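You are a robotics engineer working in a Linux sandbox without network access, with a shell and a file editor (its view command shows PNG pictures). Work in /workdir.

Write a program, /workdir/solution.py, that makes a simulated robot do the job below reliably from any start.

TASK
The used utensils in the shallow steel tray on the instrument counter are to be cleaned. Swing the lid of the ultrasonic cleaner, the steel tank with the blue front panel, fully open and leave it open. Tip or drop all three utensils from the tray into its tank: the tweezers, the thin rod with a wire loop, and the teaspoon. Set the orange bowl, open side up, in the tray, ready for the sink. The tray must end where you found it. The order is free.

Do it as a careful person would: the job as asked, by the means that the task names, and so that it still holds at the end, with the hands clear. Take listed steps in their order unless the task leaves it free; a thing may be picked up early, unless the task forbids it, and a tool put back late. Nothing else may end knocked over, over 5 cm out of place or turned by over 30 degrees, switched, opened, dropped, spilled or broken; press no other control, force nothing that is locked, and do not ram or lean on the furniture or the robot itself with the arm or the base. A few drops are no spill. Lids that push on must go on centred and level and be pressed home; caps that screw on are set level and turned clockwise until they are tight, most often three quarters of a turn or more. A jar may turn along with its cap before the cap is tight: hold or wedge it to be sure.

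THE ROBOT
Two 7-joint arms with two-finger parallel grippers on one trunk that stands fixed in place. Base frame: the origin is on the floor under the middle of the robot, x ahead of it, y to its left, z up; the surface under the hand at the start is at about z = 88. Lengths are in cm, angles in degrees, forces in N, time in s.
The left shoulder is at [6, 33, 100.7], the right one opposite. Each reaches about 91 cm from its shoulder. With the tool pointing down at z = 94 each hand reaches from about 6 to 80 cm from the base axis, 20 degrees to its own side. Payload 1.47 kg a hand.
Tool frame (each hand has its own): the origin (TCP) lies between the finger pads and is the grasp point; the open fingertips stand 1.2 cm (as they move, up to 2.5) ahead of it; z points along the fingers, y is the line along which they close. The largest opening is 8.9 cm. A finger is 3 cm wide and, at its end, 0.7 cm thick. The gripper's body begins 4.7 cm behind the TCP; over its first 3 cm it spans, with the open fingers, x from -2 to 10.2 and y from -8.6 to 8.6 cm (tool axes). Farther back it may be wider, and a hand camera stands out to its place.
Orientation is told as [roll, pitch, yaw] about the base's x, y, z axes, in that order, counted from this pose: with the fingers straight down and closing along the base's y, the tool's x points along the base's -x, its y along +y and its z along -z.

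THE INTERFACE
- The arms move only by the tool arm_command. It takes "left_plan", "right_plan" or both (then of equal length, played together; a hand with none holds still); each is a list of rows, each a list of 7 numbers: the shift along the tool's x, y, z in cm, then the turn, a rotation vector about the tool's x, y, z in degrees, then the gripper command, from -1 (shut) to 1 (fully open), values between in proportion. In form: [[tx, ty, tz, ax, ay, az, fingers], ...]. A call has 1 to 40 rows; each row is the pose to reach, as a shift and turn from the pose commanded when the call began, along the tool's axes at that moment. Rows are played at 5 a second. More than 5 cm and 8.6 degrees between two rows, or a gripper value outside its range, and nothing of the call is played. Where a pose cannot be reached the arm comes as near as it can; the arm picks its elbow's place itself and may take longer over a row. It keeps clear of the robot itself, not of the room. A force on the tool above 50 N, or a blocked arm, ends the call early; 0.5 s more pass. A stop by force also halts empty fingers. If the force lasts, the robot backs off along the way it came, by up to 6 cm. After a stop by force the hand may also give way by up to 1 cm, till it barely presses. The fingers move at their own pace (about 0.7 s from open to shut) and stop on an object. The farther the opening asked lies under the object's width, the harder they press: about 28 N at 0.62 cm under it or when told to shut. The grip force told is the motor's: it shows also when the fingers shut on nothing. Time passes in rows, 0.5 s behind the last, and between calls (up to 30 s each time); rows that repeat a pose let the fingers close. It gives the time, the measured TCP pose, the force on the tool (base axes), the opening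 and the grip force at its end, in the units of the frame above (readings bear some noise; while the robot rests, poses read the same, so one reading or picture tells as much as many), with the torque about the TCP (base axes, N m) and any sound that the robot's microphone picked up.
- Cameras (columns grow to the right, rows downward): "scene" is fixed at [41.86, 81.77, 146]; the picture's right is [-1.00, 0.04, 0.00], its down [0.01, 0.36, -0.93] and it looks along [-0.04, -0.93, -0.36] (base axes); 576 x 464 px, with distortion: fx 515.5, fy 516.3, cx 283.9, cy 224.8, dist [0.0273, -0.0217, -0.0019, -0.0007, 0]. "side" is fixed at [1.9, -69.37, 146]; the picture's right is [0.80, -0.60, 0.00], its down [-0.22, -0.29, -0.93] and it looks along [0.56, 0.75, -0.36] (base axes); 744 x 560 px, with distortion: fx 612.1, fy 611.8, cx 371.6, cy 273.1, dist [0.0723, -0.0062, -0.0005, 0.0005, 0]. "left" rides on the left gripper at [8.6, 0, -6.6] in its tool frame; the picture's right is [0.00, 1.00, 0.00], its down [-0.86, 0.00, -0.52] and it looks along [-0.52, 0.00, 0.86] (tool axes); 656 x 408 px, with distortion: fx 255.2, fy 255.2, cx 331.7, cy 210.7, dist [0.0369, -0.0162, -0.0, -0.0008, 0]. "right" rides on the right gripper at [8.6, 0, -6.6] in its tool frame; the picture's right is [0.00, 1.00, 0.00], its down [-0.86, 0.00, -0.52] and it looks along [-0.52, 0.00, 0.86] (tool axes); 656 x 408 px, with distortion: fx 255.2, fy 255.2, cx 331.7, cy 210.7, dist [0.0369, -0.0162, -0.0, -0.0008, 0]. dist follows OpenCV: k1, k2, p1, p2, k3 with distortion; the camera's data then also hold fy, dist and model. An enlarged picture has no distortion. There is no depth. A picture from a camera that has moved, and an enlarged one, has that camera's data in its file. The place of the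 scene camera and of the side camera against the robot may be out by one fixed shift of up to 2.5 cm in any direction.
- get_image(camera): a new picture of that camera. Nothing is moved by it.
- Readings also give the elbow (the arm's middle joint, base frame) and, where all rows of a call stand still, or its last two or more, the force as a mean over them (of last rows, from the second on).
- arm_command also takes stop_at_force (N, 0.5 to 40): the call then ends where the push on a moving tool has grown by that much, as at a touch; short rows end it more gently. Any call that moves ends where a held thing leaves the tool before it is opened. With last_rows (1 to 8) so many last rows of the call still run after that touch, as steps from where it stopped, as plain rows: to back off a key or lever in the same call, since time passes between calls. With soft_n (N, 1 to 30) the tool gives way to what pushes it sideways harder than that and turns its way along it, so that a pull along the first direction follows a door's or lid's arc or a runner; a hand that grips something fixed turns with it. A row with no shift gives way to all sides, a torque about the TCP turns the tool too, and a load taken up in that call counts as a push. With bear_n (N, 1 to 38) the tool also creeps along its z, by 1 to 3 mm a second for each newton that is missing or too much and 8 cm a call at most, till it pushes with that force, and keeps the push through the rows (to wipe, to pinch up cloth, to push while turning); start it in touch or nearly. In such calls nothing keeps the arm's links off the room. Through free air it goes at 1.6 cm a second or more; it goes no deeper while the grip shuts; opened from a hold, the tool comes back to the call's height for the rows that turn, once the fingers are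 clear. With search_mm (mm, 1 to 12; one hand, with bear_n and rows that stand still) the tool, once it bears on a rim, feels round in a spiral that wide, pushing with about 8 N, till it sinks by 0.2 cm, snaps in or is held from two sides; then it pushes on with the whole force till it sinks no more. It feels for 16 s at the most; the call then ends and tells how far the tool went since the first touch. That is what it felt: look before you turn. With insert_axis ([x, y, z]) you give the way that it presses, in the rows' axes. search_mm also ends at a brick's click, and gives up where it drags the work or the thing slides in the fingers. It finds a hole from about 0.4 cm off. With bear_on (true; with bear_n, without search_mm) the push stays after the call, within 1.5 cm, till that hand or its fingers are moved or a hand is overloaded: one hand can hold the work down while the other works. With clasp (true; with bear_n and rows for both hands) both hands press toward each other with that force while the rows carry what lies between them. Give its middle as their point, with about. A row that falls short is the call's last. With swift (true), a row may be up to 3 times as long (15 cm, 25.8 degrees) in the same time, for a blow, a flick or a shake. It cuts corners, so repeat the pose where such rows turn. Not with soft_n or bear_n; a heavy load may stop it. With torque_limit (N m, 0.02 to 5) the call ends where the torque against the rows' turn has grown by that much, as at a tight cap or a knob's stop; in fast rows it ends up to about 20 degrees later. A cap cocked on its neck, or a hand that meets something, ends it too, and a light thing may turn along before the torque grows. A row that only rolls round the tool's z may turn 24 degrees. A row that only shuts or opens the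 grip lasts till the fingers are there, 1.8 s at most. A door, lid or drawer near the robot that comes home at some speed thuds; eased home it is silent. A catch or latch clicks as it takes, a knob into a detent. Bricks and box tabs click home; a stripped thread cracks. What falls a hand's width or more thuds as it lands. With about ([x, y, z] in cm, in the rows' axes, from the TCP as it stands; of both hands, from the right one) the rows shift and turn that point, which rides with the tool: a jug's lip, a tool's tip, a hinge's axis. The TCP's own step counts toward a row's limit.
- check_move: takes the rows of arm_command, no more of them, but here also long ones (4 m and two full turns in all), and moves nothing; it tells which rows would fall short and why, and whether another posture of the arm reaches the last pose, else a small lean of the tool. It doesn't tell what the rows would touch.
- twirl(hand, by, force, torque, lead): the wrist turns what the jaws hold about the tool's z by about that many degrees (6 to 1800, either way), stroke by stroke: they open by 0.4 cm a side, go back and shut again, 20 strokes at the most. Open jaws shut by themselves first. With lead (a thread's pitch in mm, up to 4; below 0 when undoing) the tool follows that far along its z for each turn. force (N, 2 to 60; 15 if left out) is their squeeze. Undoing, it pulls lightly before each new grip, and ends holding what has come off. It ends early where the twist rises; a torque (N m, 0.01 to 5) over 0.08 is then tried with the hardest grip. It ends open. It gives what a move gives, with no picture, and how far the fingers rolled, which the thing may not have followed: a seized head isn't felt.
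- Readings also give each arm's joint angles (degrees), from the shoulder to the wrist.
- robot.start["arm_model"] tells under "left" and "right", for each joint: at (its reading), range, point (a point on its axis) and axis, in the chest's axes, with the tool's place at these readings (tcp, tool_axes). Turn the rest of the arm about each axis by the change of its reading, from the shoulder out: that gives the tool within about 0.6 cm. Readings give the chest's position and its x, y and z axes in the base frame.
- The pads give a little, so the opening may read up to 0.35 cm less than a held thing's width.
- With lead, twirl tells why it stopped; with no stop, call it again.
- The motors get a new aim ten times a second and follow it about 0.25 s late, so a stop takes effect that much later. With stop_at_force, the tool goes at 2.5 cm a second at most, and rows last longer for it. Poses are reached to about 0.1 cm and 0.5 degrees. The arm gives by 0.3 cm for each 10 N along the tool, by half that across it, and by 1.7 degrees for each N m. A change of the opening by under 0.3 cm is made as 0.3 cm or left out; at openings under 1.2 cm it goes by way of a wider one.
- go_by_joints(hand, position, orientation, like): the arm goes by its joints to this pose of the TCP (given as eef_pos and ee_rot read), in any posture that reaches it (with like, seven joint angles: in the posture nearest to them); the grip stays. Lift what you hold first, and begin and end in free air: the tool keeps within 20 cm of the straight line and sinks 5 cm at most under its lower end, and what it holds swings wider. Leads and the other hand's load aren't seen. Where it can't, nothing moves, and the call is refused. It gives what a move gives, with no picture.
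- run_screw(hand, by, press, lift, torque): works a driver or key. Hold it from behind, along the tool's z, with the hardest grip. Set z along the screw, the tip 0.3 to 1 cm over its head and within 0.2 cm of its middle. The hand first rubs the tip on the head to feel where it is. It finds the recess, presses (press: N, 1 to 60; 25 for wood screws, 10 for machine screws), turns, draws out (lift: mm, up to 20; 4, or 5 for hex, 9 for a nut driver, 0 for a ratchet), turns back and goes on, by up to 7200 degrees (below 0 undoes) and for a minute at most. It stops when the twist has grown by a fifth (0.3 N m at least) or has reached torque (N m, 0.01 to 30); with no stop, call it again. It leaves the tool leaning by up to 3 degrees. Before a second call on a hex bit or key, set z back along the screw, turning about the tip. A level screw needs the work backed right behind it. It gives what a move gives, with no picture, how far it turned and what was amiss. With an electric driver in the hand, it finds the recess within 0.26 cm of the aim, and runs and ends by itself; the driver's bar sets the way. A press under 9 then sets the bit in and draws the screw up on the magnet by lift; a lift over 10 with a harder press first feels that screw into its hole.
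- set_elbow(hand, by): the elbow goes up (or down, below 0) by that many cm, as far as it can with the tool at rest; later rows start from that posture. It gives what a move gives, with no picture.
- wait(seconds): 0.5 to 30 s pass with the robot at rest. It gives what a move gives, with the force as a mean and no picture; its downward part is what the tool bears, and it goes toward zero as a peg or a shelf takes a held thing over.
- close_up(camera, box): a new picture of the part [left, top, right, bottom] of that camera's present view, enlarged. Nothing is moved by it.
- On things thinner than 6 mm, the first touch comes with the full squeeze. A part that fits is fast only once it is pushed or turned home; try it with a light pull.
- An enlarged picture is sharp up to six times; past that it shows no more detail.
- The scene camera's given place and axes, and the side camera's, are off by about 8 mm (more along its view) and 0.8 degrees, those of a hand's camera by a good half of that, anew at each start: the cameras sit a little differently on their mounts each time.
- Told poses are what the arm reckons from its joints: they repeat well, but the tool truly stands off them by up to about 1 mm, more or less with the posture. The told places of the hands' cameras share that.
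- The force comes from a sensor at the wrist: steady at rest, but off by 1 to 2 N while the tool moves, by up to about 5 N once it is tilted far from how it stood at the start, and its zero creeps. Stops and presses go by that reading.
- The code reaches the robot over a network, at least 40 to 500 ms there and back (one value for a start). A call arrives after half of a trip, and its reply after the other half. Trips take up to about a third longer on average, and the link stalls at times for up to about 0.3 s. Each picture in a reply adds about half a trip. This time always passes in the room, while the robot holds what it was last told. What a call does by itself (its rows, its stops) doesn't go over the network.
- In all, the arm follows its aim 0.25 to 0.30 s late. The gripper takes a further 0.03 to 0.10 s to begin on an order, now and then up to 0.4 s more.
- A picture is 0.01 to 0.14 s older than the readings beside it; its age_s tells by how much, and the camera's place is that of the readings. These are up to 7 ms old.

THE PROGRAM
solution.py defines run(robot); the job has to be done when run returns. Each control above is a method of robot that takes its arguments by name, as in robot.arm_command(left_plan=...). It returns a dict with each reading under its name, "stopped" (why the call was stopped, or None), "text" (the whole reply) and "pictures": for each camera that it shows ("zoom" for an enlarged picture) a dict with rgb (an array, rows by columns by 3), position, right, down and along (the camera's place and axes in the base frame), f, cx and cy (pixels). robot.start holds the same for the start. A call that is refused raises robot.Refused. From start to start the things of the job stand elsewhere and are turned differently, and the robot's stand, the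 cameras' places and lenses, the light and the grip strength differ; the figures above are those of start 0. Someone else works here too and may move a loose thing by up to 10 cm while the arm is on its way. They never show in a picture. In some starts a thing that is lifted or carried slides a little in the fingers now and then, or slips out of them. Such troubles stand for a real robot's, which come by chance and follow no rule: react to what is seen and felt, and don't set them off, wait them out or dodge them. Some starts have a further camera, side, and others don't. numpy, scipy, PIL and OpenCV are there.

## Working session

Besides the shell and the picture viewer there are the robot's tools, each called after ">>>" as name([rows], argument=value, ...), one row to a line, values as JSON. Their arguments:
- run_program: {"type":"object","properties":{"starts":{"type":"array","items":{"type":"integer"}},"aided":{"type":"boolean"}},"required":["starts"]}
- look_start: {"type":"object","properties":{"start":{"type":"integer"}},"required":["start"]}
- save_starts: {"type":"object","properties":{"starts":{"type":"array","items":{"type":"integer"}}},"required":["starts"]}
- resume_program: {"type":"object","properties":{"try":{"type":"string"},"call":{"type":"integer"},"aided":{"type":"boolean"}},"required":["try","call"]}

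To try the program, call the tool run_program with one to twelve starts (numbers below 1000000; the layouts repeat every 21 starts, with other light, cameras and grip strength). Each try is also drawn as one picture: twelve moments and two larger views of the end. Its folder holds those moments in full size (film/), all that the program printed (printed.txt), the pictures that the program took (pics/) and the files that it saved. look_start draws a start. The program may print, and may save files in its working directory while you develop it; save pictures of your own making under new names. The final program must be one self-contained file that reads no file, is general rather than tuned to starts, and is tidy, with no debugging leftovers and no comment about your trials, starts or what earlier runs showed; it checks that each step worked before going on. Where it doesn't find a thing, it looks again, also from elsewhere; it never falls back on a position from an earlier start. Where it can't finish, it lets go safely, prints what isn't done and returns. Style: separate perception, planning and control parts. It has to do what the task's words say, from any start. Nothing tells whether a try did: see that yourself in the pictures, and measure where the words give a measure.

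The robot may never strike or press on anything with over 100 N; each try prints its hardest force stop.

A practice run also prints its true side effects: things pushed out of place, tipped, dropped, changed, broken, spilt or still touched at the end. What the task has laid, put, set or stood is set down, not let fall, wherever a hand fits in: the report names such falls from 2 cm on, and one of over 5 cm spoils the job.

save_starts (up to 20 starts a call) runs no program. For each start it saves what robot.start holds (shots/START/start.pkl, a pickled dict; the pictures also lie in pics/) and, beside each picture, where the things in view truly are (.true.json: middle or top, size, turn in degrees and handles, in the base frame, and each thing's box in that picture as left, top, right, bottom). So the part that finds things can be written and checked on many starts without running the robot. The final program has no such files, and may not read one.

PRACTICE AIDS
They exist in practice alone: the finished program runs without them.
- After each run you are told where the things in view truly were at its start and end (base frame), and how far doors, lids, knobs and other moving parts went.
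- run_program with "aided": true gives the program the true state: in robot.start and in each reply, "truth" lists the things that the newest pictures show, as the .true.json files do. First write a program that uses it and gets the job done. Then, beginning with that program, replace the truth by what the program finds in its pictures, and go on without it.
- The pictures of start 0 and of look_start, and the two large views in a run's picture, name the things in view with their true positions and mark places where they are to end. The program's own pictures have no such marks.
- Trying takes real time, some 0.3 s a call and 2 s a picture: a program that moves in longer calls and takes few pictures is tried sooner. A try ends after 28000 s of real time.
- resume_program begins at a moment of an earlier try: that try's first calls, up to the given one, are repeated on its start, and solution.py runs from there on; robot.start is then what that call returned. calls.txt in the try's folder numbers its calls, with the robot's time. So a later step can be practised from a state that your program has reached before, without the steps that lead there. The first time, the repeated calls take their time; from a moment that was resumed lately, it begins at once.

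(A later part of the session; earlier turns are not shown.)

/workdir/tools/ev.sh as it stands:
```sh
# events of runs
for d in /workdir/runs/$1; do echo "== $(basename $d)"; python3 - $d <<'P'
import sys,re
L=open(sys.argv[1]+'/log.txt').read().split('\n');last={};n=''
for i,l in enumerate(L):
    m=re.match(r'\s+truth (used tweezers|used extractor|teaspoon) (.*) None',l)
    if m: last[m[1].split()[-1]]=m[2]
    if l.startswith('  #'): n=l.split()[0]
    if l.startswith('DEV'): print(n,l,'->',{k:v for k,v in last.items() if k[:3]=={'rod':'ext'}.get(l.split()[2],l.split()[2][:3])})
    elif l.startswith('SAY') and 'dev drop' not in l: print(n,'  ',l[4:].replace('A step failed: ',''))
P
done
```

```bash
cd /workdir; cat src/40_planning.py
```

```text
# ======================================================================================
# Planning
# ======================================================================================

def azimuth(hand, point):
    return bearing(point - SHOULDER[hand])


def wrist_roll(hand, pose):
    """The last joint's angle, roughly: 0 with the camera facing away from the shoulder."""
    return wrap(split_axes(pose.R)[0] - azimuth(hand, pose.backed(WRIST_BACK).p) - 180)


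def reach_margin(hand, pose):
    """By how much the arm could stretch farther; negative where it can't take the pose."""
    if abs(wrist_roll(hand, pose)) > 158:
        return -1.0
    flange = pose.backed(WRIST_BACK).p - SHOULDER[hand]
    along = flange @ pose.R[:, 2]
    aside = norm(flange - along * pose.R[:, 2])
    return ARM_SPAN - float(np.hypot(along, aside - WRIST_ASIDE))


def interpolate(hand, start, goal, step, step_angle):
    """Poses from start (left out) to goal; the wrist rolls the way that its range allows."""
    yaws, tilts = [], []
    for pose in (start, goal):
        yaws.append(azimuth(hand, pose.backed(WRIST_BACK).p) + 180 + wrist_roll(hand, pose))
        tilts.append(split_axes(pose.R)[1])
    angle = np.hypot(yaws[1] - yaws[0], norm(tilts[1] - tilts[0]))
    count = int(np.ceil(max(norm(goal.p - start.p) / step, angle / step_angle, 1e-6)))
    return [Pose(start.p + s * (goal.p - start.p),
                 turn(tilts[0] + s * (tilts[1] - tilts[0]), 1.0)
                 @ tool_axes(yaws[0] + s * (yaws[1] - yaws[0])))
            for s in np.arange(1, count + 1) / count]


def densify(hand, start, waypoints, step=3.0, step_angle=15.0):
    poses = []
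    for goal in waypoints:
        if norm(goal.p - start.p) > 1e-6 or goal.angle_to(start) > 1e-4:
            poses += interpolate(hand, start, goal, step, step_angle)
        start = goal
    return poses or [start]


def clearance(poses, points, solids):
    """Least distance from the solids of tool-frame points as they are taken through the poses."""
    cloud = np.vstack([pose.out(points) for pose in poses])
    return min(solid.distance(cloud) for solid in solids)


CABINET = Solid([(CABINET_X, 200, -200, 200, HEADROOM_Z, 300)])
COUNTER = Solid([(0, 200, -200, 200, 0, COUNTER_Z)])


def ways_out(pose, level):
    """Short ways from a pose into freer air: up to a level, and back from under the cabinet."""
    ways = {}
    for z, x in product((0.0, level, 116.0, 126.0), (np.inf, 36.0, 30.0)):
        up = pose.at_height(max(z, pose.p[2]))
        back = up.shifted([min(0.0, x - up.p[0]), 0, 0])
        ways[tuple(back.p.round(1))] = [up, back]
    return list(ways.values())


def route_length(start, route):
    return sum(norm(b.p - a.p) + 0.2 * a.angle_to(b) for a, b in zip([start] + route, route))


def plan_route(hand, start, goal, points, solids):
    """The shortest of some routes to the goal that keeps the given tool-frame points clear of the solids."""
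    routes = []
    for out, back in product(ways_out(start, goal.p[2]), ways_out(goal, start.p[2])):
        for turning in ([], [Pose(out[-1].p, goal.R)], [Pose(back[-1].p, start.R)]):
            routes.append(out + turning + back[::-1] + [goal])
    wanted = min(2.5, clearance([start, goal], points, solids) - 0.1)
    best, best_room = None, -np.inf
    for route in sorted(routes, key=lambda route: route_length(start, route)):
        poses = densify(hand, start, route)
        room = clearance(poses, points, solids) + min(0.0, min(reach_margin(hand, pose) for pose in poses) - 1.0)
        if room >= wanted:
            return route
        if room > best_room:
            best, best_room = route, room
    return best if best_room > min(0.3, wanted - 0.5) else None


def rest_pose(hand):
    return Pose([36, 38 * np.sign(SHOULDER[hand][1]), 126], tool_axes(180, 45, 0))


# ---- The lid: one hand lifts it by the knob, the other pushes it on from below -------

HANDOVER_ANGLE = 40.0
KNOB_GAP = 5.5
KNOB_IN_TOOL = np.array([-0.4, 0.0, 1.3])
PUSH_RADIUS = 13.0


class KnobHold:
    def __init__(self, cleaner, hand, swerve, tilt):
        self.cleaner, self.hand, self.swerve, self.tilt = cleaner, hand, swerve, tilt
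        shut = cleaner.lid_frame(0)
        knob = shut.out(Cleaner.KNOB)
        heading = azimuth(hand, knob) + swerve
        R = tool_axes(heading + 180, tilt, heading)
        self.on_lid = shut.inverse() * Pose(knob - R @ KNOB_IN_TOOL, R)

    def on(self, cleaner):
        return KnobHold(cleaner, self.hand, self.swerve, self.tilt)

    def pose(self, angle):
        return self.cleaner.lid_frame(angle) * self.on_lid


class LidPush:
    def __init__(self, cleaner, hand, swerve, tilt, aside):
        self.cleaner, self.hand, self.swerve, self.tilt, self.aside = cleaner, hand, swerve, tilt, aside
        heading = azimuth(hand, cleaner.lid_frame(60).out([-PUSH_RADIUS, aside, 0])) + swerve
        self.R = tool_axes(heading + 180, tilt, heading)

    def on(self, cleaner):
        return LidPush(cleaner, self.hand, self.swerve, self.tilt, self.aside)

    def pose(self, angle, short=0.0):
        """The shut fingertips against the lid's underside, or that much short of it."""
        lid = self.cleaner.lid_frame(angle)
        pose = Pose(lid.out([-PUSH_RADIUS, self.aside, 0]), self.R).backed(fingertip(0))
        local = lid.into(pose.out(finger_points(0)))
        under = (local[:, 0] > Cleaner.LID[0]) & (np.abs(local[:, 1]) < Cleaner.LID[3])
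        return pose.shifted((Cleaner.LID[4] - short - local[under, 2].max()) * lid.R[:, 2])

    def entry(self):
        inside = self.pose(HANDOVER_ANGLE, short=1.5)
        return [inside.backed(distance) for distance in (10.0, 5.0, 0.0)]

    def exit(self, pose):
        """Back from the lid, then tipping down without a turn aside, which would wind up the wrist."""
        away, heading = pose.backed(10), bearing(self.R[:, 2])
        return [away, Pose(away.p, tool_axes(heading + 180, 45, heading))]


def angle_reached(move, pose):
    """The lid's angle at which a knob hold or a push comes nearest to the pose."""
    return min(np.arange(0, Cleaner.OPEN_ANGLE + 10, 0.5), key=lambda angle: norm(move.pose(angle).p - pose.p))


def plan_lid(cleaner):
    """Pairs of a knob hold and a push by the other hand, the most promising first."""
    fixed = [cleaner.body(), CABINET]
    holds, pushes = [], []
    for hand, swerve, tilt in product(HANDS, (0, -15, 15), (45, 55, 65)):
        hold = KnobHold(cleaner, hand, swerve, tilt)
        poses = [hold.pose(0), hold.pose(HANDOVER_ANGLE), hold.pose(HANDOVER_ANGLE).backed(4)]
        reach = min(reach_margin(hand, pose) for pose in poses)
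        room = min(clearance(poses, palm_points(KNOB_GAP), fixed),
                   clearance(poses[:1], palm_points(KNOB_GAP), [cleaner.lid(0)]))
        if reach > 1.5 and room > 1.0:
            holds.append((0.3 * min(reach, 8) + min(room, 3) - 0.05 * abs(swerve) - 0.03 * tilt, hold))
    angles = np.arange(HANDOVER_ANGLE, Cleaner.OPEN_ANGLE + 1, 15)
    for hand, swerve, tilt, aside in product(HANDS, (0, -15, 15, -30, 30), (65, 75), (-9, -6, 6, 9)):
        push = LidPush(cleaner, hand, swerve, tilt, aside)
        poses = [push.pose(angle) for angle in angles]
        reach = min(reach_margin(hand, pose) for pose in poses)
        room = min(clearance(poses + push.entry(), hand_points(0), fixed),
                   2 * clearance(push.entry(), hand_points(0), [cleaner.lid(HANDOVER_ANGLE)]),
                   *(clearance([pose], palm_points(0), [cleaner.lid(angle)])
                     for pose, angle in zip(poses, angles)))
        facing = push.R[:, 2] @ cleaner.lid_frame(HANDOVER_ANGLE).R[:, 2]
        if reach > 1.5 and room > 1.0:
            pushes.append((0.3 * min(reach, 8) + min(room, 3) - 0.05 * abs(swerve)
                           + 6 * min(facing, 0.15), push))
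    pairs = []
    for (hold_score, hold), (push_score, push) in product(holds, pushes):
        if hold.hand != push.hand:
            pairs.append((hold_score + push_score, hold, push))
    pairs.sort(key=lambda pair: -pair[0])
    ranked = []
    for score, hold, push in pairs[:150]:
        holder = hand_solid(hold.pose(HANDOVER_ANGLE), KNOB_GAP)
        room = clearance(push.entry(), hand_points(0), [holder])
        if room > 1.5:
            ranked.append((score + min(room, 5), hold, push))
    return [(hold, push) for _, hold, push in sorted(ranked, key=lambda pair: -pair[0])]


# ---- The utensils --------------------------------------------------------------------

class Pinch:
    """A pose with the fingertips on the floor to both sides of a utensil; the pads overlap it by the bite."""

    def __init__(self, utensil, pose, gap, bite, score):
        self.utensil, self.pose, self.gap, self.bite, self.score = utensil, pose, gap, bite, score

    def on(self, utensil):
        """The same pinch on a better estimate of the utensil."""
        pose = utensil.pose * self.utensil.pose.inverse() * self.pose
        return Pinch(utensil, pose, self.gap, self.bite, self.score)

    def lookout(self):
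        """A pose above it from which the fingers don't hide the utensil."""
        return self.pose.backed(9).shifted(-2.8 * self.pose.R[:, 0])

    def jaws(self):
        """The space between the fingers."""
        tip = fingertip(self.gap)
        return Solid([(-PAD_HALF_WIDTH, PAD_HALF_WIDTH, -self.gap / 2, self.gap / 2, tip - 4, tip)], self.pose)


def possible_pinches(utensil, pitch):
    """Pinches at its holds, leaning across it by various angles and along it by the pitch."""
    for along, flip, lean, play, offset in product(Utensil.HOLDS[utensil.kind], (0, 180), (0, -6, 6, -12, 12, -20, 20, -26, 26),
                                                   (1.6, 1.0, 0.65), (0, -0.15, 0.15)):
        width, height = utensil.contact(along)
        gap = round(max(1.25, width + play), 2)
        R = turn(utensil.pose.R[:, 1], pitch) @ tool_axes(utensil.pose.yaw + flip, lean, utensil.pose.yaw + 90)
        slant = np.sin(np.radians(lean))
        tips = (gap / 2 + 0.72) * abs(slant)
        place = [along, offset + (height - tips) * slant, tips + PAD_HALF_WIDTH * abs(np.sin(np.radians(pitch)))]
        bite = height - tips - width / 2 * abs(slant)
        score = -0.04 * abs(along) - 0.006 * abs(lean) - 0.02 * abs(pitch) - 0.1 * play + 3 * min(bite - 0.3, 0)
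        if bite >= 0.1:
            yield Pinch(utensil, Pose(utensil.pose.out(place), R).backed(fingertip(gap)), gap, bite, score), (gap - width) / 2 - abs(offset)


def plan_pinch(hand, utensil, neighbours, low, tall, failed):
    """The pinch with most room that isn't like the failed ones. Fingers may graze the neighbours and
    the low solids but never straddle the latter; tall solids need a wider berth."""
    def points_near(solids):
        points = np.vstack([[[0, 0, 0]]] + [solid.edge_points(0.4) for solid in solids])
        return points[np.argsort(np.linalg.norm(points - utensil.pose.p, axis=1))[:500]]

    walls, others = points_near(low), points_near([neighbour.solid() for neighbour in neighbours])
    best = None
    for pitch in (0, 20, -20):
        for pinch, play in possible_pinches(utensil, pitch):
            pose = pinch.pose
            pinch.score -= 0.002 * max(0.0, abs(wrist_roll(hand, pose)) - 60)
            if (best and pinch.score + min(play, 0.5) < best.score) or reach_margin(hand, pose) < 1.5:
                continue
            if pinch.jaws().distance(walls) < 0.35:
                continue
            beside = min(play, hand_solid(pose, pinch.gap).distance(np.vstack([walls, others])))
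            berth = clearance([pose, pose.backed(4.5), pinch.lookout()], palm_points(pinch.gap), tall)
            pinch.score += (min(beside, 0.5) + 2 * min(beside, 0.1) - 0.2 + 0.5 * min(berth - 1.8, 0)
                            - 0.8 * (pinch.jaws().distance(others) < 0)
                            - 0.6 * sum(np.exp(-norm(pose.p - miss.p) - pose.angle_to(miss) / 20) for miss in failed))
            if berth > 0.5 and (best is None or pinch.score > best.score):
                best = pinch
        if best and best.score > -0.5:
            break
    return best


def plan_drop(hand, cleaner, held_points):
    """A pose that holds the utensil low in the tank, lengthwise and clear of the walls."""
    solids = [cleaner.body(), cleaner.lid(), CABINET]
    middle = held_points.mean(axis=0)
    best, best_score = None, -np.inf
    for flip, tilt, forward, depth in product((90, -90), (0, 12, 24), (0, -1, -2), (3.5, 2.0)):
        target = cleaner.pose.out([forward, 0, Cleaner.HEIGHT - depth])
        R = tool_axes(cleaner.pose.yaw + flip, tilt, azimuth(hand, target))
        pose = Pose(target - R @ middle, R)
        poses = [pose, pose.raised(4), pose.raised(8)]
        reach = min(reach_margin(hand, p) for p in poses)
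        room = min(clearance(poses, hand_points(3.0), solids), clearance(poses, held_points, solids) - 2)
        score = (min(room, 2.5) + 0.3 * min(reach, 6) + 0.3 * depth - 0.02 * tilt
                 - 0.01 * abs(wrist_roll(hand, pose)))
        if reach > 1.0 and room > 0.5 and score > best_score:
            best, best_score = pose, score
    return best


def utensil_hand(cleaner):
    """The hand that reaches into the tank without passing over the open lid."""
    def ease(hand):
        way = cleaner.pose.p - SHOULDER[hand]
        return direction(bearing(way)) @ cleaner.pose.R[:, 0] - norm(way) / 40
    return max(HANDS, key=ease)


# ---- The tray ------------------------------------------------------------------------

def plan_slide(tray, home, low, tall):
    """A hand, and its poses astride one of the tray's walls where the tray is and where it belongs."""
    goal = Pose.upright(*home.pose.p, tray.pose.yaw + wrap(home.pose.yaw - tray.pose.yaw, 180))
    best, best_score = None, -np.inf
    for hand, side, flip in product(HANDS, (0, 90, 180, 270), (90, -90)):
        half = Tray.HALF_WIDTH if side % 180 else Tray.HALF_LENGTH
        on_tray = Pose((half - Tray.WALL / 2) * direction(side) + UP, tool_axes(side + flip)).backed(fingertip(0))
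        poses = [tray.pose * on_tray, goal * on_tray]
        room = min(clearance(poses, hand_points(RIM_GAP), tall), 2 * clearance(poses[:1], hand_points(RIM_GAP), low))
        score = min(room, 5) - 0.02 * max(abs(wrist_roll(hand, pose)) for pose in poses)
        if room > 0.8 and min(reach_margin(hand, pose) for pose in poses) > 1.5 and score > best_score:
            best, best_score = (hand, *poses), score
    return best


# ---- The bowl ------------------------------------------------------------------------

RIM_GAP = 3.6
RIM_BITE = 2.0               # how far the fingertips reach down past the rim
RIM_SLOPE = 12.0
CARRY_HEIGHT = 4.0           # of the bowl's foot over the counter


class RimHold:
    """The hand astride the bowl's wall, on the side of it that has the given bearing."""

    def __init__(self, hand, side, flip):
        self.hand = hand
        rim = (Bowl.RADIUS - 0.15) * direction(side) + Bowl.HEIGHT * UP
        self.on_bowl = Pose(rim, tool_axes(side + flip, RIM_SLOPE, side + 180)).backed(fingertip(0) - RIM_BITE)

    def pose(self, bowl_pose):
        return bowl_pose * self.on_bowl


def plan_bowl(bowl, tray, tall):
    """The hold with most room, both where the bowl stands and in the tray."""
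    best, best_score = None, -np.inf
    for hand, side, flip in product(HANDS, range(0, 360, 15), (90, -90)):
        hold = RimHold(hand, side, flip)
        poses = [hold.pose(bowl.pose), hold.pose(Pose(tray.pose.p))]
        if min(reach_margin(hand, pose.raised(up)) for pose in poses for up in (0, 10)) < 1.5:
            continue
        room = min(clearance(densify(hand, poses[0], poses[1:]) + poses[:1], hand_points(RIM_GAP), tall),
                   3 + clearance(poses[:1], finger_points(RIM_GAP), [tray.walls()]))
        score = (min(room, 6) - 0.02 * max(abs(wrist_roll(hand, pose)) for pose in poses)
                 - 0.05 * abs(bowl.pose.p[1] - SHOULDER[hand][1]) - 0.5 * direction(side)[0])
        if room > 0.8 and score > best_score:
            best, best_score = hold, score
    return best


def plan_carry(bowl, tray, tall):
    """Poses of the bowl on a low way from where it stands to over the tray's middle."""
    z = COUNTER_Z + max(CARRY_HEIGHT, bowl.pose.p[2] - COUNTER_Z + 2)
    start, goal = Pose(bowl.pose.p).at_height(z), Pose(tray.pose.p).at_height(COUNTER_Z + CARRY_HEIGHT)
    corner = np.array([goal.p[0], start.p[1], goal.p[2]])
    middle = (start.p + goal.p) / 2
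    best, best_room = None, -np.inf
    for via in (middle, (middle + corner) / 2, corner):
        places = np.vstack([np.linspace(start.p, via, 8)[1:], np.linspace(via, goal.p, 8)])
        room = min(2.0, clearance([Pose(place) for place in places], BOWL_POINTS, tall))
        if room > best_room:
            best, best_room = [start, Pose(via), goal], room
    return best


# ---- Places to look from -------------------------------------------------------------

SURVEY_JOINTS = [42, -50, 0, 127, -22, 63, 30]


def survey_pose(hand, aside=16.0, z=126.0):
    """Looking ahead and down over the whole counter."""
    side = np.sign(SHOULDER[hand][1])
    return Pose([36, aside * side, z], tool_axes(180 - 14 * side, 45, -14 * side))


def plan_views(hand, target, height, yaws, tall):
    """For each yaw that allows it, a pose with the fingers down and the target in plain sight."""
    poses = []
    for yaw in yaws:
        for z in (height, height + 5, height + 10):
            pose = Pose(target + z * UP + (6.2 - 0.38 * z) * direction(yaw), tool_axes(yaw))
            sight = np.linspace(pose.out(CAMERA_IN_TOOL.p), target + UP, 30)
            if (reach_margin(hand, pose) > 1.5 and clearance([pose], hand_points(MAX_GAP), tall) > 1.5
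                    and min(solid.distance(sight) for solid in tall) > 0.3):
                poses.append(pose)
                break
    return poses


def plan_overhead(hand, spot, tall):
    """A pose with the camera high over the spot, looking about straight down; None if there is none."""
    for z, tilt, swerve in product((130, 135), (31, 42), (0, 25, -25)):
        heading = azimuth(hand, spot) + swerve
        R = tool_axes(heading + 180, tilt, heading)
        pose = Pose([*spot[:2], z] - R @ CAMERA_IN_TOOL.p, R)
        if reach_margin(hand, pose) > 1.5 and clearance([pose], hand_points(MAX_GAP), tall) > 2.0:
            return pose
    return None


def search_spots(tray, cleaner, slipped_at):
    """Places on the counter from over which to look for a lost utensil, the likeliest first."""
    between = (tray.pose.p + cleaner.pose.p) / 2
    spots = [between + [0, aside, 0] for aside in (0, 18, -18)] + [tray.pose.p + [0, aside, 0] for aside in (12, -12)]
    if slipped_at is not None:
        spots.insert(0, Pose(slipped_at).at_height(COUNTER_Z).p)
    for spot in spots:
        while cleaner.body().distance([spot + UP]) < 3 and norm(tray.pose.p - spot) > 1:
            spot += direction(bearing(tray.pose.p - spot))
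    return spots


def easy_yaws(hand, target, base):
    """Yaws along and across the base yaw, those along it first, each pair by the wrist's ease."""
    def strain(yaw):
        return abs(wrist_roll(hand, Pose(target, tool_axes(yaw))))
    return [yaw for offset in (0, 90, 45, 135) for yaw in sorted((base + offset, base + offset + 180), key=strain)]
```

```bash
cd /workdir; cat src/60_job.py
```

```text
# ======================================================================================
# The job
# ======================================================================================

UTENSIL_WEIGHT = 1.2         # N; more than this in the fingers is not a utensil alone


class Job:
    """What is known of the things so far, and the steps of the work."""

    def __init__(self, robot):
        self.arms = Arms(robot)
        self.eyes = Eyes(robot, self.arms)
        self.first_views = {hand: self.eyes.view(hand, robot.start["pictures"][hand]) for hand in HANDS}
        self.cleaner = self.tray = self.tray_home = self.bowl = None
        self.in_tank = []                      # kinds of the utensils that are in the tank
        self.failed_pinches = []               # poses at which the fingers caught no utensil
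        self.phantoms = []                     # utensils that a nearer look didn't bear out
        self.slipped_at = None                 # where a utensil last left the fingers on its way
        self.searches = 0                      # for a missing utensil, in vain
        self.lid_open = self.tray_empty = self.bowl_set = False
        self.failures = Counter()

    # ---- Getting about ---------------------------------------------------------------

    def tall(self):
        return [CABINET] + ([self.cleaner.body(), self.cleaner.lid()] if self.cleaner else [])

    def low(self):
        return ([self.tray.walls()] if self.tray else []) + ([self.bowl.solid()] if self.bowl else [])

    def travel(self, hand, goal, gap=None, held=np.zeros((0, 3)), step=3.5):
        """Takes the hand, and the points that it holds, round all that is known to be in the way."""
        arms = self.arms
        if gap is not None and gap < arms.asked_gap[hand] - 0.05:
            arms.grip(hand, gap)
        solids = self.tall() + self.low() + [COUNTER, hand_solid(arms.pose(other(hand)), arms.gap(other(hand)))]
        points = np.vstack([hand_points(round(arms.gap(hand), 1)), held])
        route = plan_route(hand, arms.pose(hand), goal, points, solids)
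        if route is None:
            raise Trouble(f"there is no free way for the {hand} hand")
        arms.move(hand, route, step)
        if gap is not None and gap > arms.asked_gap[hand] + 0.05:
            arms.grip(hand, gap)

    def park(self, hand):
        pose, rest = self.arms.pose(hand), rest_pose(hand)
        if norm(pose.p - rest.p) > 1.0 or pose.angle_to(rest) > 4.0:
            self.travel(hand, rest)

    def make_way_for(self, hand):
        """Parks the other hand, and unwinds this hand's wrist if it needs that."""
        self.park(other(hand))
        if self.arms.wrist_is_wound_up(hand):
            with suppress(Trouble):
                self.park(hand)
            self.arms.swing(hand, survey_pose(hand), SURVEY_JOINTS)

    def let_go(self, hand, gap):
        """Opens the fingers that far and draws them back."""
        self.arms.grip(hand, gap)
        self.arms.move(hand, [self.arms.pose(hand).backed(6)], 1.2)

    def views_of(self, hand, target, height, base_yaw, points=None):
        """Pictures of a place from one side after another; enlarged to the points, if given."""
        self.make_way_for(hand)
        for pose in plan_views(hand, target, height, easy_yaws(hand, target, base_yaw), self.tall()):
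            self.travel(hand, pose, MAX_GAP)
            yield self.eyes.look(hand) if points is None else self.eyes.look_closely(hand, points)

    # ---- Finding the things ----------------------------------------------------------

    def overview(self, *place):
        """A picture of the whole counter by each hand."""
        views = []
        for hand in HANDS:
            self.make_way_for(hand)
            self.travel(hand, survey_pose(hand, *place), MAX_GAP)
            views.append(self.eyes.look(hand))
        return views

    def survey(self):
        """Looks over the counter with both hands, from further places while anything is missing."""
        views = []
        for hand in HANDS:
            try:
                self.arms.swing(hand, survey_pose(hand), SURVEY_JOINTS)
            except Trouble:
                self.travel(hand, survey_pose(hand))
            self.arms.grip(hand, MAX_GAP)
            pair = [self.eyes.look(hand)] + [view for view in [self.first_views[hand]] if view.gap > MAX_GAP - 0.1]
            self.eyes.calibrate(hand, pair)
            views += pair
        for aside, z in ((26, 124), (12, 130), (None, None)):
            self.cleaner = self.cleaner or find_cleaner(views) or find_cleaner(views[-2:])
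            self.tray = self.tray_home = self.tray or find_tray(views)
            self.bowl = self.bowl or (self.tray and find_bowl(views, self.tray))
            if (self.cleaner and self.tray and self.bowl) or aside is None:
                break
            views += self.overview(aside, z)
        if not (self.cleaner and self.tray):
            raise Trouble("the cleaner or the tray wasn't found")

    # ---- The lid ---------------------------------------------------------------------

    def open_lid(self):
        if self.cleaner.lid_angle > 0 and self.check_lid():
            return
        plans = plan_lid(self.cleaner)
        if not plans:
            raise Trouble("the lid is out of reach")
        hold, push = plans[min(self.failures[self.open_lid] // 2 * 3, len(plans) - 1)]
        self.make_way_for(push.hand)
        self.make_way_for(hold.hand)
        try:
            self.take_knob(hold)
            self.hand_over(hold.on(self.cleaner), push.on(self.cleaner))
            self.push_open(push.on(self.cleaner))
        except Trouble:
            self.leave_lid(hold.on(self.cleaner), push.on(self.cleaner))
            if not self.check_lid():
                raise
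        else:
            if not self.check_lid():
                raise Trouble("the lid fell shut")

    def take_knob(self, hold):
        hand = hold.hand
        for _ in range(3):
            self.travel(hand, hold.on(self.cleaner).pose(0).backed(7), KNOB_GAP)
            seen = find_knob(self.eyes.look(hand), self.cleaner)
            if seen is None:
                raise Trouble("the knob isn't where it was")
            shift, self.cleaner = norm(seen.pose.p - self.cleaner.pose.p), seen
            if shift < 1.0:
                break
        hold = hold.on(self.cleaner)
        self.arms.move(hand, [hold.pose(0).backed(6.5)])
        if self.arms.feel(hand, [hold.pose(0)], 6):
            raise Trouble("the hand met something on its way to the knob")
        if abs(self.arms.grip(hand, 0) - 2 * Cleaner.KNOB_RADIUS) > 0.6:
            raise Trouble("the fingers missed the knob")

    def hand_over(self, hold, push):
        """Lifts the lid by its knob, then lets it rest on the other hand's fingers."""
        arms = self.arms
        self.cleaner.lid_angle = HANDOVER_ANGLE
        arms.move(hold.hand, [hold.pose(angle) for angle in np.arange(4, HANDOVER_ANGLE + 1, 4)])
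        entry = push.entry()
        self.travel(push.hand, entry[0], 0)
        if not arms.holding(hold.hand):
            raise Dropped("the knob slipped out of the fingers")
        arms.feel(push.hand, entry[1:] + [push.pose(HANDOVER_ANGLE, 0.2)], 4)
        if norm(arms.pose(push.hand).p - push.pose(HANDOVER_ANGLE, 0.2).p) > 2.0:
            raise Trouble("the fingers didn't get under the lid")
        arms.grip(hold.hand, KNOB_GAP)
        arms.move(hold.hand, [arms.pose(hold.hand).backed(5)])
        self.park(hold.hand)

    def push_open(self, push):
        """Pushes the lid on till it is felt to stand at its stop."""
        arms, hand = self.arms, push.hand
        arms.feel(hand, [push.pose(angle) for angle in np.arange(HANDOVER_ANGLE + 5, 96, 5)], 12)
        for force in (2.5, 5.0):
            if angle_reached(push, arms.pose(hand)) < 90:
                break
            if not arms.feel(hand, [push.pose(Cleaner.OPEN_ANGLE + 6)], force, 0.1):
                break
            if angle_reached(push, arms.pose(hand)) > Cleaner.OPEN_ANGLE - 2.5:
                self.cleaner.lid_angle = Cleaner.OPEN_ANGLE
                arms.move(hand, push.exit(arms.pose(hand)))
                return
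        raise Trouble("the lid wasn't felt at its stop")

    def leave_lid(self, hold, push):
        """Takes both hands off the lid, letting it down as far as they can."""
        arms = self.arms
        pusher, angle = arms.pose(push.hand), angle_reached(push, arms.pose(push.hand))
        if norm(push.pose(angle).p - pusher.p) < 12 and pusher.angle_to(push.pose(angle)) < 5:
            arms.feel(push.hand, [push.pose(a) for a in np.arange(angle, HANDOVER_ANGLE, -5)] + push.entry()[:1], 8)
        if arms.holding(hold.hand):
            angles = np.append(np.arange(angle_reached(hold, arms.pose(hold.hand)), 0, -4), 0)
            arms.feel(hold.hand, [hold.pose(a) for a in angles], 10)
        if arms.asked_gap[hold.hand] == 0 or norm(arms.pose(hold.hand).p - hold.pose(0).p) < 6:
            self.let_go(hold.hand, KNOB_GAP)

    def check_lid(self):
        """Looks with both hands off the lid, which then either lies shut or leans on its stop."""
        views = self.overview()
        self.cleaner = find_cleaner(views) or find_tank(views, self.cleaner)
        self.lid_open = self.cleaner.lid_angle > 0
        return self.lid_open

    # ---- The utensils ----------------------------------------------------------------

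    def missing(self):
        return [kind for kind in Utensil.PARTS if kind not in self.in_tank]

    def clear_utensil(self):
        hand = utensil_hand(self.cleaner)
        found = self.look_in_tray(hand) or self.search_counter(hand)
        if found:
            self.move_utensil(hand, found)
        elif not self.search_tank(hand):
            self.searches += 1
            raise Trouble("a utensil is nowhere to be seen")

    def check_tray(self):
        hand = utensil_hand(self.cleaner)
        found = self.look_in_tray(hand)
        self.tray_empty = not found
        if found:
            self.move_utensil(hand, found)

    def look_in_tray(self, hand):
        """The utensils that lie in the tray; looks from further sides if it sees none that is missing."""
        found, views = [], []
        for view in islice(self.views_of(hand, self.tray.pose.p, 18, self.tray.pose.yaw, self.tray.walls().edge_points(5)), 3):
            views.append(view)
            tray = find_tray(views, self.tray) or find_tray([self.eyes.look(hand)])
            if tray and not tray.is_near(self.tray):
                self.tray = tray
                raise Trouble("the tray isn't where it was")
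            self.tray = tray or self.tray
            found = find_utensils(Utensil.PARTS, views, self.tray.pose.p, 12, self.tray.level, self.tray.holds)
            if len(self.in_tank) >= len(Utensil.PARTS) or any(utensil.kind in self.missing() for utensil in found):
                break
        return found

    def look_from_above(self, hand, spot):
        """Brings the camera over the spot; tells whether it could."""
        pose = plan_overhead(hand, spot, self.tall())
        if pose:
            self.make_way_for(hand)
            self.travel(hand, pose, MAX_GAP)
        return pose is not None

    def search_counter(self, hand):
        """Looks for the missing utensils on the counter and on the tank's rim, from one place after another."""
        cleaner = self.cleaner
        rim = cleaner.pose.p + Cleaner.HEIGHT * UP
        for spot in search_spots(self.tray, cleaner, self.slipped_at):
            if not self.look_from_above(hand, spot):
                continue
            view = self.eyes.look_closely(hand, spot + ring(15, 0))
            for solid in [cleaner.body()] + ([self.bowl.solid()] if self.bowl else []):
                view.blank_out(solid)
            found = find_utensils(self.missing(), [view], spot, 22, self.tray.level,
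                                  lambda point: cleaner.body().distance([point + UP]) > 0, self.phantoms)
            if not found:
                view = self.eyes.look_closely(hand, rim + ring(17, 0))
                found = find_utensils(self.missing(), [view], rim, 20, lambda point: rim[2], cleaner.rim_bears, self.phantoms)
            if found:
                return found
        return []

    def search_tank(self, hand):
        """Tells whether a missing utensil has fallen into the tank by itself."""
        floor = self.cleaner.pose.p + Cleaner.TANK_FLOOR * UP
        if not self.look_from_above(hand, floor):
            return False
        view = self.eyes.look_closely(hand, floor + ring(13, 0))
        found = find_utensils(Utensil.PARTS, [view], floor, 15, lambda point: floor[2], self.cleaner.holds)
        fallen = [utensil.kind for utensil in found if utensil.kind in self.missing()]
        self.in_tank += fallen
        return bool(fallen)

    def move_utensil(self, hand, found):
        """Takes the one that is easiest to get at into the tank."""
        wanted = [utensil for utensil in found if utensil.kind in self.missing()] or found
        pinches = [plan_pinch(hand, utensil, [u for u in found if u is not utensil], self.low(), self.tall(), self.failed_pinches)
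                   for utensil in wanted]
        if not any(pinches):
            raise Trouble("no utensil can be reached")
        pinch = self.aim_pinch(hand, max(filter(None, pinches), key=lambda pinch: pinch.score))
        try:
            self.take_utensil(hand, pinch)
            self.drop_utensil(hand, pinch)
        except Trouble:
            self.give_up_pinch(hand, pinch)
            raise

    def aim_pinch(self, hand, pinch):
        self.travel(hand, pinch.lookout(), pinch.gap)
        seen = follow_utensil(self.eyes.look_closely(hand, pinch.utensil.solid().edge_points(5)), pinch.utensil)
        if seen is None:
            self.failed_pinches.append(pinch.pose)
            self.phantoms.append(pinch.utensil)
            raise Trouble(f"the {pinch.utensil.kind} isn't where it was")
        return pinch.on(seen)

    def take_utensil(self, hand, pinch):
        """Feels for the floor, shuts the fingers and weighs what they have caught."""
        arms, kind = self.arms, pinch.utensil.kind
        arms.move(hand, [pinch.pose.backed(4.5)], 1.5)
        unloaded = arms.load(hand)
        self.failed_pinches.append(pinch.pose)
        if not arms.feel(hand, [pinch.pose.backed(0.4)], 4):
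            on_rim = pinch.pose.p[2] > COUNTER_Z + Cleaner.HEIGHT
            arms.feel(hand, [pinch.pose.raised(0.0 if on_rim else -0.5)], 3, 0.1)
        if arms.pose(hand).p[2] > pinch.pose.p[2] + max(pinch.bite, 0.3):
            raise Trouble(f"a finger came down on something beside the {kind}")
        arms.move(hand, [arms.pose(hand).raised(0.07)])
        arms.grip(hand, 0)
        pinch.pose = arms.pose(hand)
        if not arms.holding(hand):
            raise Trouble(f"the fingers missed the {kind}")
        arms.move(hand, [pinch.pose.backed(1.5)], 0.5)
        if arms.load(hand) - unloaded > UTENSIL_WEIGHT:
            raise Trouble(f"the fingers caught something heavier than the {kind}")
        self.failed_pinches.pop()

    def drop_utensil(self, hand, pinch):
        """Carries it over the tank and lets it go below the rim."""
        arms, kind = self.arms, pinch.utensil.kind
        held = pinch.pose.into(pinch.utensil.solid().edge_points(2))
        arms.move(hand, [pinch.pose.backed(4.5)], 1.0)
        for _ in range(2):
            planned_for, drop = self.cleaner, plan_drop(hand, self.cleaner, held)
            if drop is None:
                raise Trouble("the tank is out of reach")
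            self.travel(hand, drop.raised(8), held=held, step=2.5)
            self.cleaner = find_tank([self.eyes.look(hand)], self.cleaner)
            if self.cleaner.pose is planned_for.pose:
                break
        if arms.holding(hand) and arms.feel(hand, [drop], 4) and arms.pose(hand).p[2] > drop.p[2] + 2.0:
            self.lid_open = False
            raise Trouble(f"the {kind} met something over the tank")
        if not arms.holding(hand):
            raise Dropped(f"the {kind} slipped out of the fingers")
        arms.grip(hand, 3.0)
        self.in_tank.append(kind)
        arms.move(hand, [drop.raised(8)])

    def give_up_pinch(self, hand, pinch):
        """Lays back what the fingers still hold, and frees them."""
        arms = self.arms
        if norm(arms.pose(hand).p - pinch.pose.p) > 6:
            arms.move(hand, [arms.pose(hand).raised(4 * (arms.pose(hand).p[2] < 112))])
            if not arms.holding(hand):
                self.slipped_at = arms.pose(hand).p
                return
            self.travel(hand, pinch.pose.backed(4.5), held=pinch.pose.into(pinch.utensil.solid().edge_points(2)), step=2.5)
        if arms.holding(hand):
            with suppress(Dropped):
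                arms.feel(hand, [pinch.pose], 4)
        self.let_go(hand, pinch.gap)

    # ---- The tray --------------------------------------------------------------------

    def look_for_tray(self, hand):
        views = list(islice(self.views_of(hand, self.tray.pose.p, 24, self.tray.pose.yaw), 2))
        self.tray = (views and find_tray(views, self.tray)) or self.tray

    def slide_tray_home(self):
        self.look_for_tray(utensil_hand(self.cleaner))
        if self.tray.is_near(self.tray_home):
            return
        plan = plan_slide(self.tray, self.tray_home, [self.bowl.solid() if self.bowl else CABINET], self.tall())
        if plan is None:
            raise Trouble("the tray is out of reach")
        arms, (hand, start, goal) = self.arms, plan
        self.make_way_for(hand)
        self.travel(hand, start.backed(7), RIM_GAP)
        try:
            if not arms.feel(hand, [start], 3) and 0.15 < arms.grip(hand, 0) < 1.0:
                arms.feel(hand, [goal], 8)
        finally:
            self.let_go(hand, RIM_GAP)
        self.look_for_tray(hand)
        self.bowl_set = False
        if not self.tray.is_near(self.tray_home):
            raise Trouble("the tray isn't back in its place")

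    # ---- The bowl --------------------------------------------------------------------

    def look_for_bowl(self):
        """Finds the bowl, and the tray with it, first where the bowl was and then round about."""
        for place in ([self.bowl.pose.p] if self.bowl else []) + [self.tray.pose.p + [0, y, 0] for y in (20, 0, -20)]:
            hand = min(HANDS, key=lambda hand: norm(place - SHOULDER[hand]) - 10 * (hand == "left"))
            views = []
            for view in islice(self.views_of(hand, place, 22, 90), 3):
                views.append(view)
                bowl = find_bowl(views, self.tray) if len(views) > 1 else None
                if bowl:
                    self.bowl = bowl
                    if self.tray.holds(bowl.pose.p):
                        self.tray = find_tray(views, self.tray) or self.tray
                    return
        raise Trouble("the bowl wasn't found")

    def bowl_stands_in_tray(self):
        return self.bowl.tilt < 8 and self.tray.holds(self.bowl.pose.p, 4.6)

    def set_bowl(self):
        self.look_for_bowl()
        if not self.bowl_stands_in_tray():
            self.carry_bowl(self.take_bowl())
            self.look_for_bowl()
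        self.bowl_set = self.bowl_stands_in_tray()
        if not self.bowl_set:
            raise Trouble("the bowl doesn't stand in the tray")

    def take_bowl(self):
        arms = self.arms
        for _ in range(5):
            hold = plan_bowl(self.bowl, self.tray, self.tall())
            if hold is None:
                raise Trouble("the bowl is out of reach")
            self.make_way_for(hold.hand)
            if all(self.bowl_stays(hold, distance) for distance in (9.0, 3.5)):
                break
        else:
            raise Trouble("the bowl doesn't stay in one place")
        pose = hold.pose(self.bowl.pose)
        arms.feel(hold.hand, [pose.backed(3.3), pose], 3)
        if norm(arms.pose(hold.hand).p - pose.p) > 0.8 or not 0.2 < arms.grip(hold.hand, 0) < 1.5:
            self.let_go(hold.hand, RIM_GAP)
            raise Trouble("the fingers missed the bowl's rim")
        return hold

    def bowl_stays(self, hold, distance):
        """Comes that near to the hold and tells whether the bowl is still where it was."""
        pose = hold.pose(self.bowl.pose).backed(distance)
        if distance > 5:
            self.travel(hold.hand, pose, RIM_GAP)
        else:
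            self.arms.move(hold.hand, [pose], 1.5)
        seen = follow_bowl(self.eyes.look(hold.hand), self.bowl)
        if seen and norm(seen.pose.p - self.bowl.pose.p) < 0.7:
            self.bowl = seen
            return True
        self.bowl = seen or self.bowl
        self.arms.move(hold.hand, [pose.raised(6)])
        self.look_for_bowl()
        return False

    def carry_bowl(self, hold):
        """Carries it low, sets it down by feel and lets it go."""
        arms, hand = self.arms, hold.hand
        way = plan_carry(self.bowl, self.tray, self.tall())
        try:
            arms.move(hand, [hold.pose(way[0])], 0.7)
            arms.move(hand, [hold.pose(pose) for pose in way[1:]], 2.0)
            if not arms.holding(hand):
                raise Dropped("the bowl slipped out of the fingers")
        finally:
            if arms.holding(hand):
                floor = hold.pose(Pose([0, 0, COUNTER_Z])).p[2]
                with suppress(Dropped):
                    arms.feel(hand, [arms.pose(hand).at_height(floor - 0.5)], 2.5, 0.2)
            self.bowl = Bowl(Pose((arms.pose(hand) * hold.on_bowl.inverse()).p).at_height(COUNTER_Z))
            self.let_go(hand, RIM_GAP)

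    # ---- The whole -------------------------------------------------------------------

    def agenda(self):
        """The steps in their order: each with whether it is due, and how often it may fail."""
        found = self.cleaner and self.tray
        return [(self.survey, not found, 2),
                (self.open_lid, found and not self.lid_open, 6),
                (self.clear_utensil, self.lid_open and len(self.in_tank) < len(Utensil.PARTS) and self.searches < 2, 16),
                (self.check_tray, self.lid_open and not self.tray_empty, 2),
                (self.slide_tray_home, found and not self.tray.is_near(self.tray_home), 3),
                (self.set_bowl, self.lid_open and not self.bowl_set, 7)]

    def undone(self):
        return (["the lid isn't open"] * (not self.lid_open)
                + [f"the {kind} isn't known to be in the tank" for kind in self.missing()[:max(0, 3 - len(self.in_tank))]]
                + ["the tray isn't known to be empty"] * (not self.tray_empty)
                + ["the bowl isn't in the tray"] * (not self.bowl_set)
                + ["the tray isn't where it was found"] * bool(self.tray and not self.tray.is_near(self.tray_home)))

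    def do(self):
        while steps := [step for step, due, limit in self.agenda() if due and self.failures[step] < limit]:
            try:
                steps[0]()
            except Trouble as trouble:
                self.failures[steps[0]] += 1
                print(f"A step failed: {trouble}.")
        for hand in HANDS:
            with suppress(Trouble):
                self.park(hand)
        print("Not done: " + "; ".join(self.undone()) + "." if self.undone() else "Done.")


def run(robot):
    Job(robot).do()
```

```bash
cd /workdir; cat src/50_control.py src/dev_tail.py; cat mk.sh ev.sh
```

```text
# ======================================================================================
# Control
# ======================================================================================

class Trouble(Exception):
    """A step did not work out; the job looks again and tries anew."""


class Dropped(Trouble):
    """A held thing has left the fingers."""


class Arms:
    """Moves the hands through poses given in the base frame, and keeps the newest readings."""

    MAX_ROWS = 40

    def __init__(self, robot):
        self.robot = robot
        self.readings = dict(robot.start)
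        self.asked_gap = {hand: self.gap(hand) for hand in HANDS}

    def pose(self, hand):
        R = Rotation.from_euler("xyz", self.readings[hand + "_ee_rot"], degrees=True).as_matrix()
        return Pose(self.readings[hand + "_eef_pos"], R @ TOOL_DOWN)

    def gap(self, hand):
        return self.readings[hand + "_finger_gap"]

    def wrist_is_wound_up(self, hand):
        joints = self.readings[hand + "_joint angles"]
        return abs(joints[4]) > 100 or joints[5] < 0

    def _rows(self, hand, poses):
        start = self.pose(hand).inverse()
        fingers = float(np.clip(2 * self.asked_gap[hand] / MAX_GAP - 1, -1, 1))
        steps = [start * pose for pose in poses]
        return [[*step.p.tolist(), *Rotation.from_matrix(step.R).as_rotvec(degrees=True).tolist(), fingers]
                for step in steps]

    def _call(self, control, **arguments):
        try:
            self.readings = control(**arguments)
        except self.robot.Refused as refusal:
            raise Trouble(f"a move was refused: {refusal}") from refusal
        stopped = self.readings["stopped"]
        if stopped and "left the tool" in stopped:
            raise Dropped("the held thing slipped out of the fingers")
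        return stopped

    def _check_arrival(self, hand, goal):
        pose = self.pose(hand)
        if norm(pose.p - goal.p) > 1.0 or pose.angle_to(goal) > 4.0:
            raise Trouble(f"the {hand} hand fell short of a pose")

    def _play(self, hand, poses, **options):
        """Plays one pose a row; returns why it was stopped, or None."""
        for first in range(0, len(poses), self.MAX_ROWS):
            part = poses[first:first + self.MAX_ROWS]
            stopped = self._call(self.robot.arm_command, **{hand + "_plan": self._rows(hand, part)}, **options)
            if stopped:
                return stopped
            self._check_arrival(hand, part[-1])
        return None

    def swing(self, hand, goal, joints):
        """Goes by the joints, so as to end in a known posture."""
        angles = Rotation.from_matrix(goal.R @ TOOL_DOWN).as_euler("xyz", degrees=True)
        self._call(self.robot.go_by_joints, hand=hand, position=goal.p.tolist(),
                   orientation=angles.tolist(), like=joints)
        self._check_arrival(hand, goal)

    def move(self, hand, route, step=3.5):
        stopped = self._play(hand, densify(hand, self.pose(hand), route, step, 8.0))
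        if stopped:
            raise Trouble(f"a move was stopped: {stopped}")

    def feel(self, hand, route, force, step=0.5):
        """Follows the route gently; tells whether a touch ended it."""
        return self._play(hand, densify(hand, self.pose(hand), route, step, 6.0), stop_at_force=force) is not None

    def grip(self, hand, gap):
        """Sets the opening with the hand at rest; returns the opening reached."""
        self.asked_gap[hand] = gap
        self._play(hand, [self.pose(hand)] * 2)
        return self.gap(hand)

    def load(self, hand):
        """The downward force on the hand at rest."""
        self._call(self.robot.wait, seconds=0.5)
        return -self.readings[hand + "_ft_force"][2]

    def holding(self, hand):
        return self.asked_gap[hand] == 0 and self.gap(hand) > 0.15


import pickle as _pk
_logf=open('log.txt','w');_shots=[];_T={}
def log(*a):
    print(*[np.round(x,2) if isinstance(x,np.ndarray) else x for x in a],file=_logf,flush=True)
class _Spy:
    def __init__(s,r): s._r=r;s.start=r.start;s.Refused=r.Refused;s.n=0;s.T={}; s._t(r.start)
    def _t(s,l):
        for t in l.get('truth',[]):
            _T[t['name']]=t
            if not any(k in t['name'] for k in('used','teaspoon','bowl','jug','lid')) and t['name']!='ultrasonic cleaner': continue
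            v=(t['centre'],t.get('yaw'),t.get('tilt'),t.get('now'))
            o=s.T.get(t['name'])
            if o is None or np.abs(np.subtract(o[0],v[0])).max()>0.15 or np.abs(np.subtract([x or 0 for x in o[1:]],[x or 0 for x in v[1:]])).max()>1.5:
                s.T[t['name']]=v;log('      truth',t['name'],*v)
    def __getattr__(s,k):
        f=getattr(s._r,k)
        def g(**kw):
            l=f(**kw);s.n+=1
            if k in('arm_command','go_by_joints','set_elbow','wait'):
                for h in HANDS:
                    if h+'_plan' in kw or kw.get('hand')==h or k=='wait':
                        log(f'  #{s.n}',l['t'],h[0],len(kw.get(h+'_plan',[])),l[h+'_eef_pos'],[round(a) for a in l[h+'_ee_rot']],'F',l[h+'_ft_force'],*(['T',l[h+'_wrist_torque']] if k=='wait' else []),'g',l[h+'_finger_gap'],'q',[round(q) for q in l[h+'_joint angles']],(l['stopped'] or '')[:75],*[(a[:40],str(l[a])[:60]) for a in l if not a.startswith(('left_','right_','chest','left j','right j','stopped')) and a not in('t','text','pictures','truth','stopped','arm_model')])
            else: log(f'  #{s.n}',k,*kw.values())
            s._t(l)
            return l
        return g
_view=Eyes.view
def _v(s,hand,picture):
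    import inspect
    v=_view(s,hand,picture);tag='/'.join(f.function for f in inspect.stack()[1:5] if f.function not in('look','look_closely','views_of','persist','do','run','<module>'))
    _shots.append(dict(tag=tag,hand=hand,pic=picture,p=v.tool.p,R=v.tool.R,gap=v.gap,truth=dict(_T),n=s.robot.n));return v
Eyes.view=_v
def _show(x):
    if isinstance(x,list): return [_show(y) for y in x]
    if hasattr(x,'pose') and isinstance(x.pose,Pose): return (getattr(x,'kind',type(x).__name__),x.pose.p.round(2).tolist(),round(x.pose.yaw,1),*([round(x.tilt)] if hasattr(x,'tilt') else []))
    return x
def _wrap(name):
    f=globals()[name]
    def g(*a,**k):
        r=f(*a,**k);log('SEE',name,_show(r),np.round(getattr(g,'debug',()),2) if name!='find_cleaner' else np.round(getattr(g,'debug',())[:2],2));return r
    globals()[name]=g
NAMES={'tweezers':'used tweezers','rod':'used extractor','teaspoon':'teaspoon'}
if TRUE_SPOON:
    _cand=utensil_candidates
    def utensil_candidates(kind,views,middle,reach,z,yaws,allowed=None):
        c=_T[NAMES[kind]];p=Pose.upright(*c['centre'][:2],z,c['yaw'])
        return [(1.0,Utensil(kind,p))] if c['centre'][2]<93 and allowed(p) else []
for _n in('find_cleaner','find_knob','find_tray','find_bowl','follow_bowl','find_utensils','follow_utensil','find_tank'): _wrap(_n)
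_print=print
def print(*a,**k):
    _print(*a,**k)
    if 'file' not in k: log('SAY',*a)
if DROP:
    _travel=Job.travel;_dropped=set();_drop=Job.drop_utensil;_now=[None]
    def _d(s,hand,pinch):
        _now[0]=pinch.utensil.kind
        try: _drop(s,hand,pinch)
        finally: _now[0]=None
    Job.drop_utensil=_d
    def _tr(s,hand,goal,gap=None,held=np.zeros((0,3)),step=3.5):
        if len(held) and _now[0] and _now[0] not in _dropped:
            _dropped.add(_now[0]);a=s.arms
            rng=np.random.default_rng(int(a.robot.start['pictures']['left']['rgb'].sum())+len(_dropped))
            route=plan_route(hand,a.pose(hand),goal,np.vstack([hand_points(1.0),held]),s.tall()+s.low()+[COUNTER])
            poses=densify(hand,a.pose(hand),route,1.0,90)
            k=int(len(poses)*rng.uniform(*DROP))
            a.move(hand,poses[:k+1]);a.grip(hand,2.0);a.grip(hand,0);log('DEV drop',_now[0],a.pose(hand).p)
            raise Dropped('dev drop')
        _travel(s,hand,goal,gap,held,step)
    Job.travel=_tr
_run=run
def run(robot):
    try: _run(_Spy(robot))
    finally: _pk.dump(_shots,open('shots.pkl','wb'))
cd /workdir; cat src/[0-6]*.py > solution.py
[ "$1" = final ] || { echo "TRUE_SPOON=0;DROP=${1:-0}" >> solution.py; cat src/dev_tail.py >> solution.py; }
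python3 -m pyflakes solution.py 2>/dev/null; python3 -c "import solution"; rm -f log.txtcat: ev.sh: No such file or directory
```

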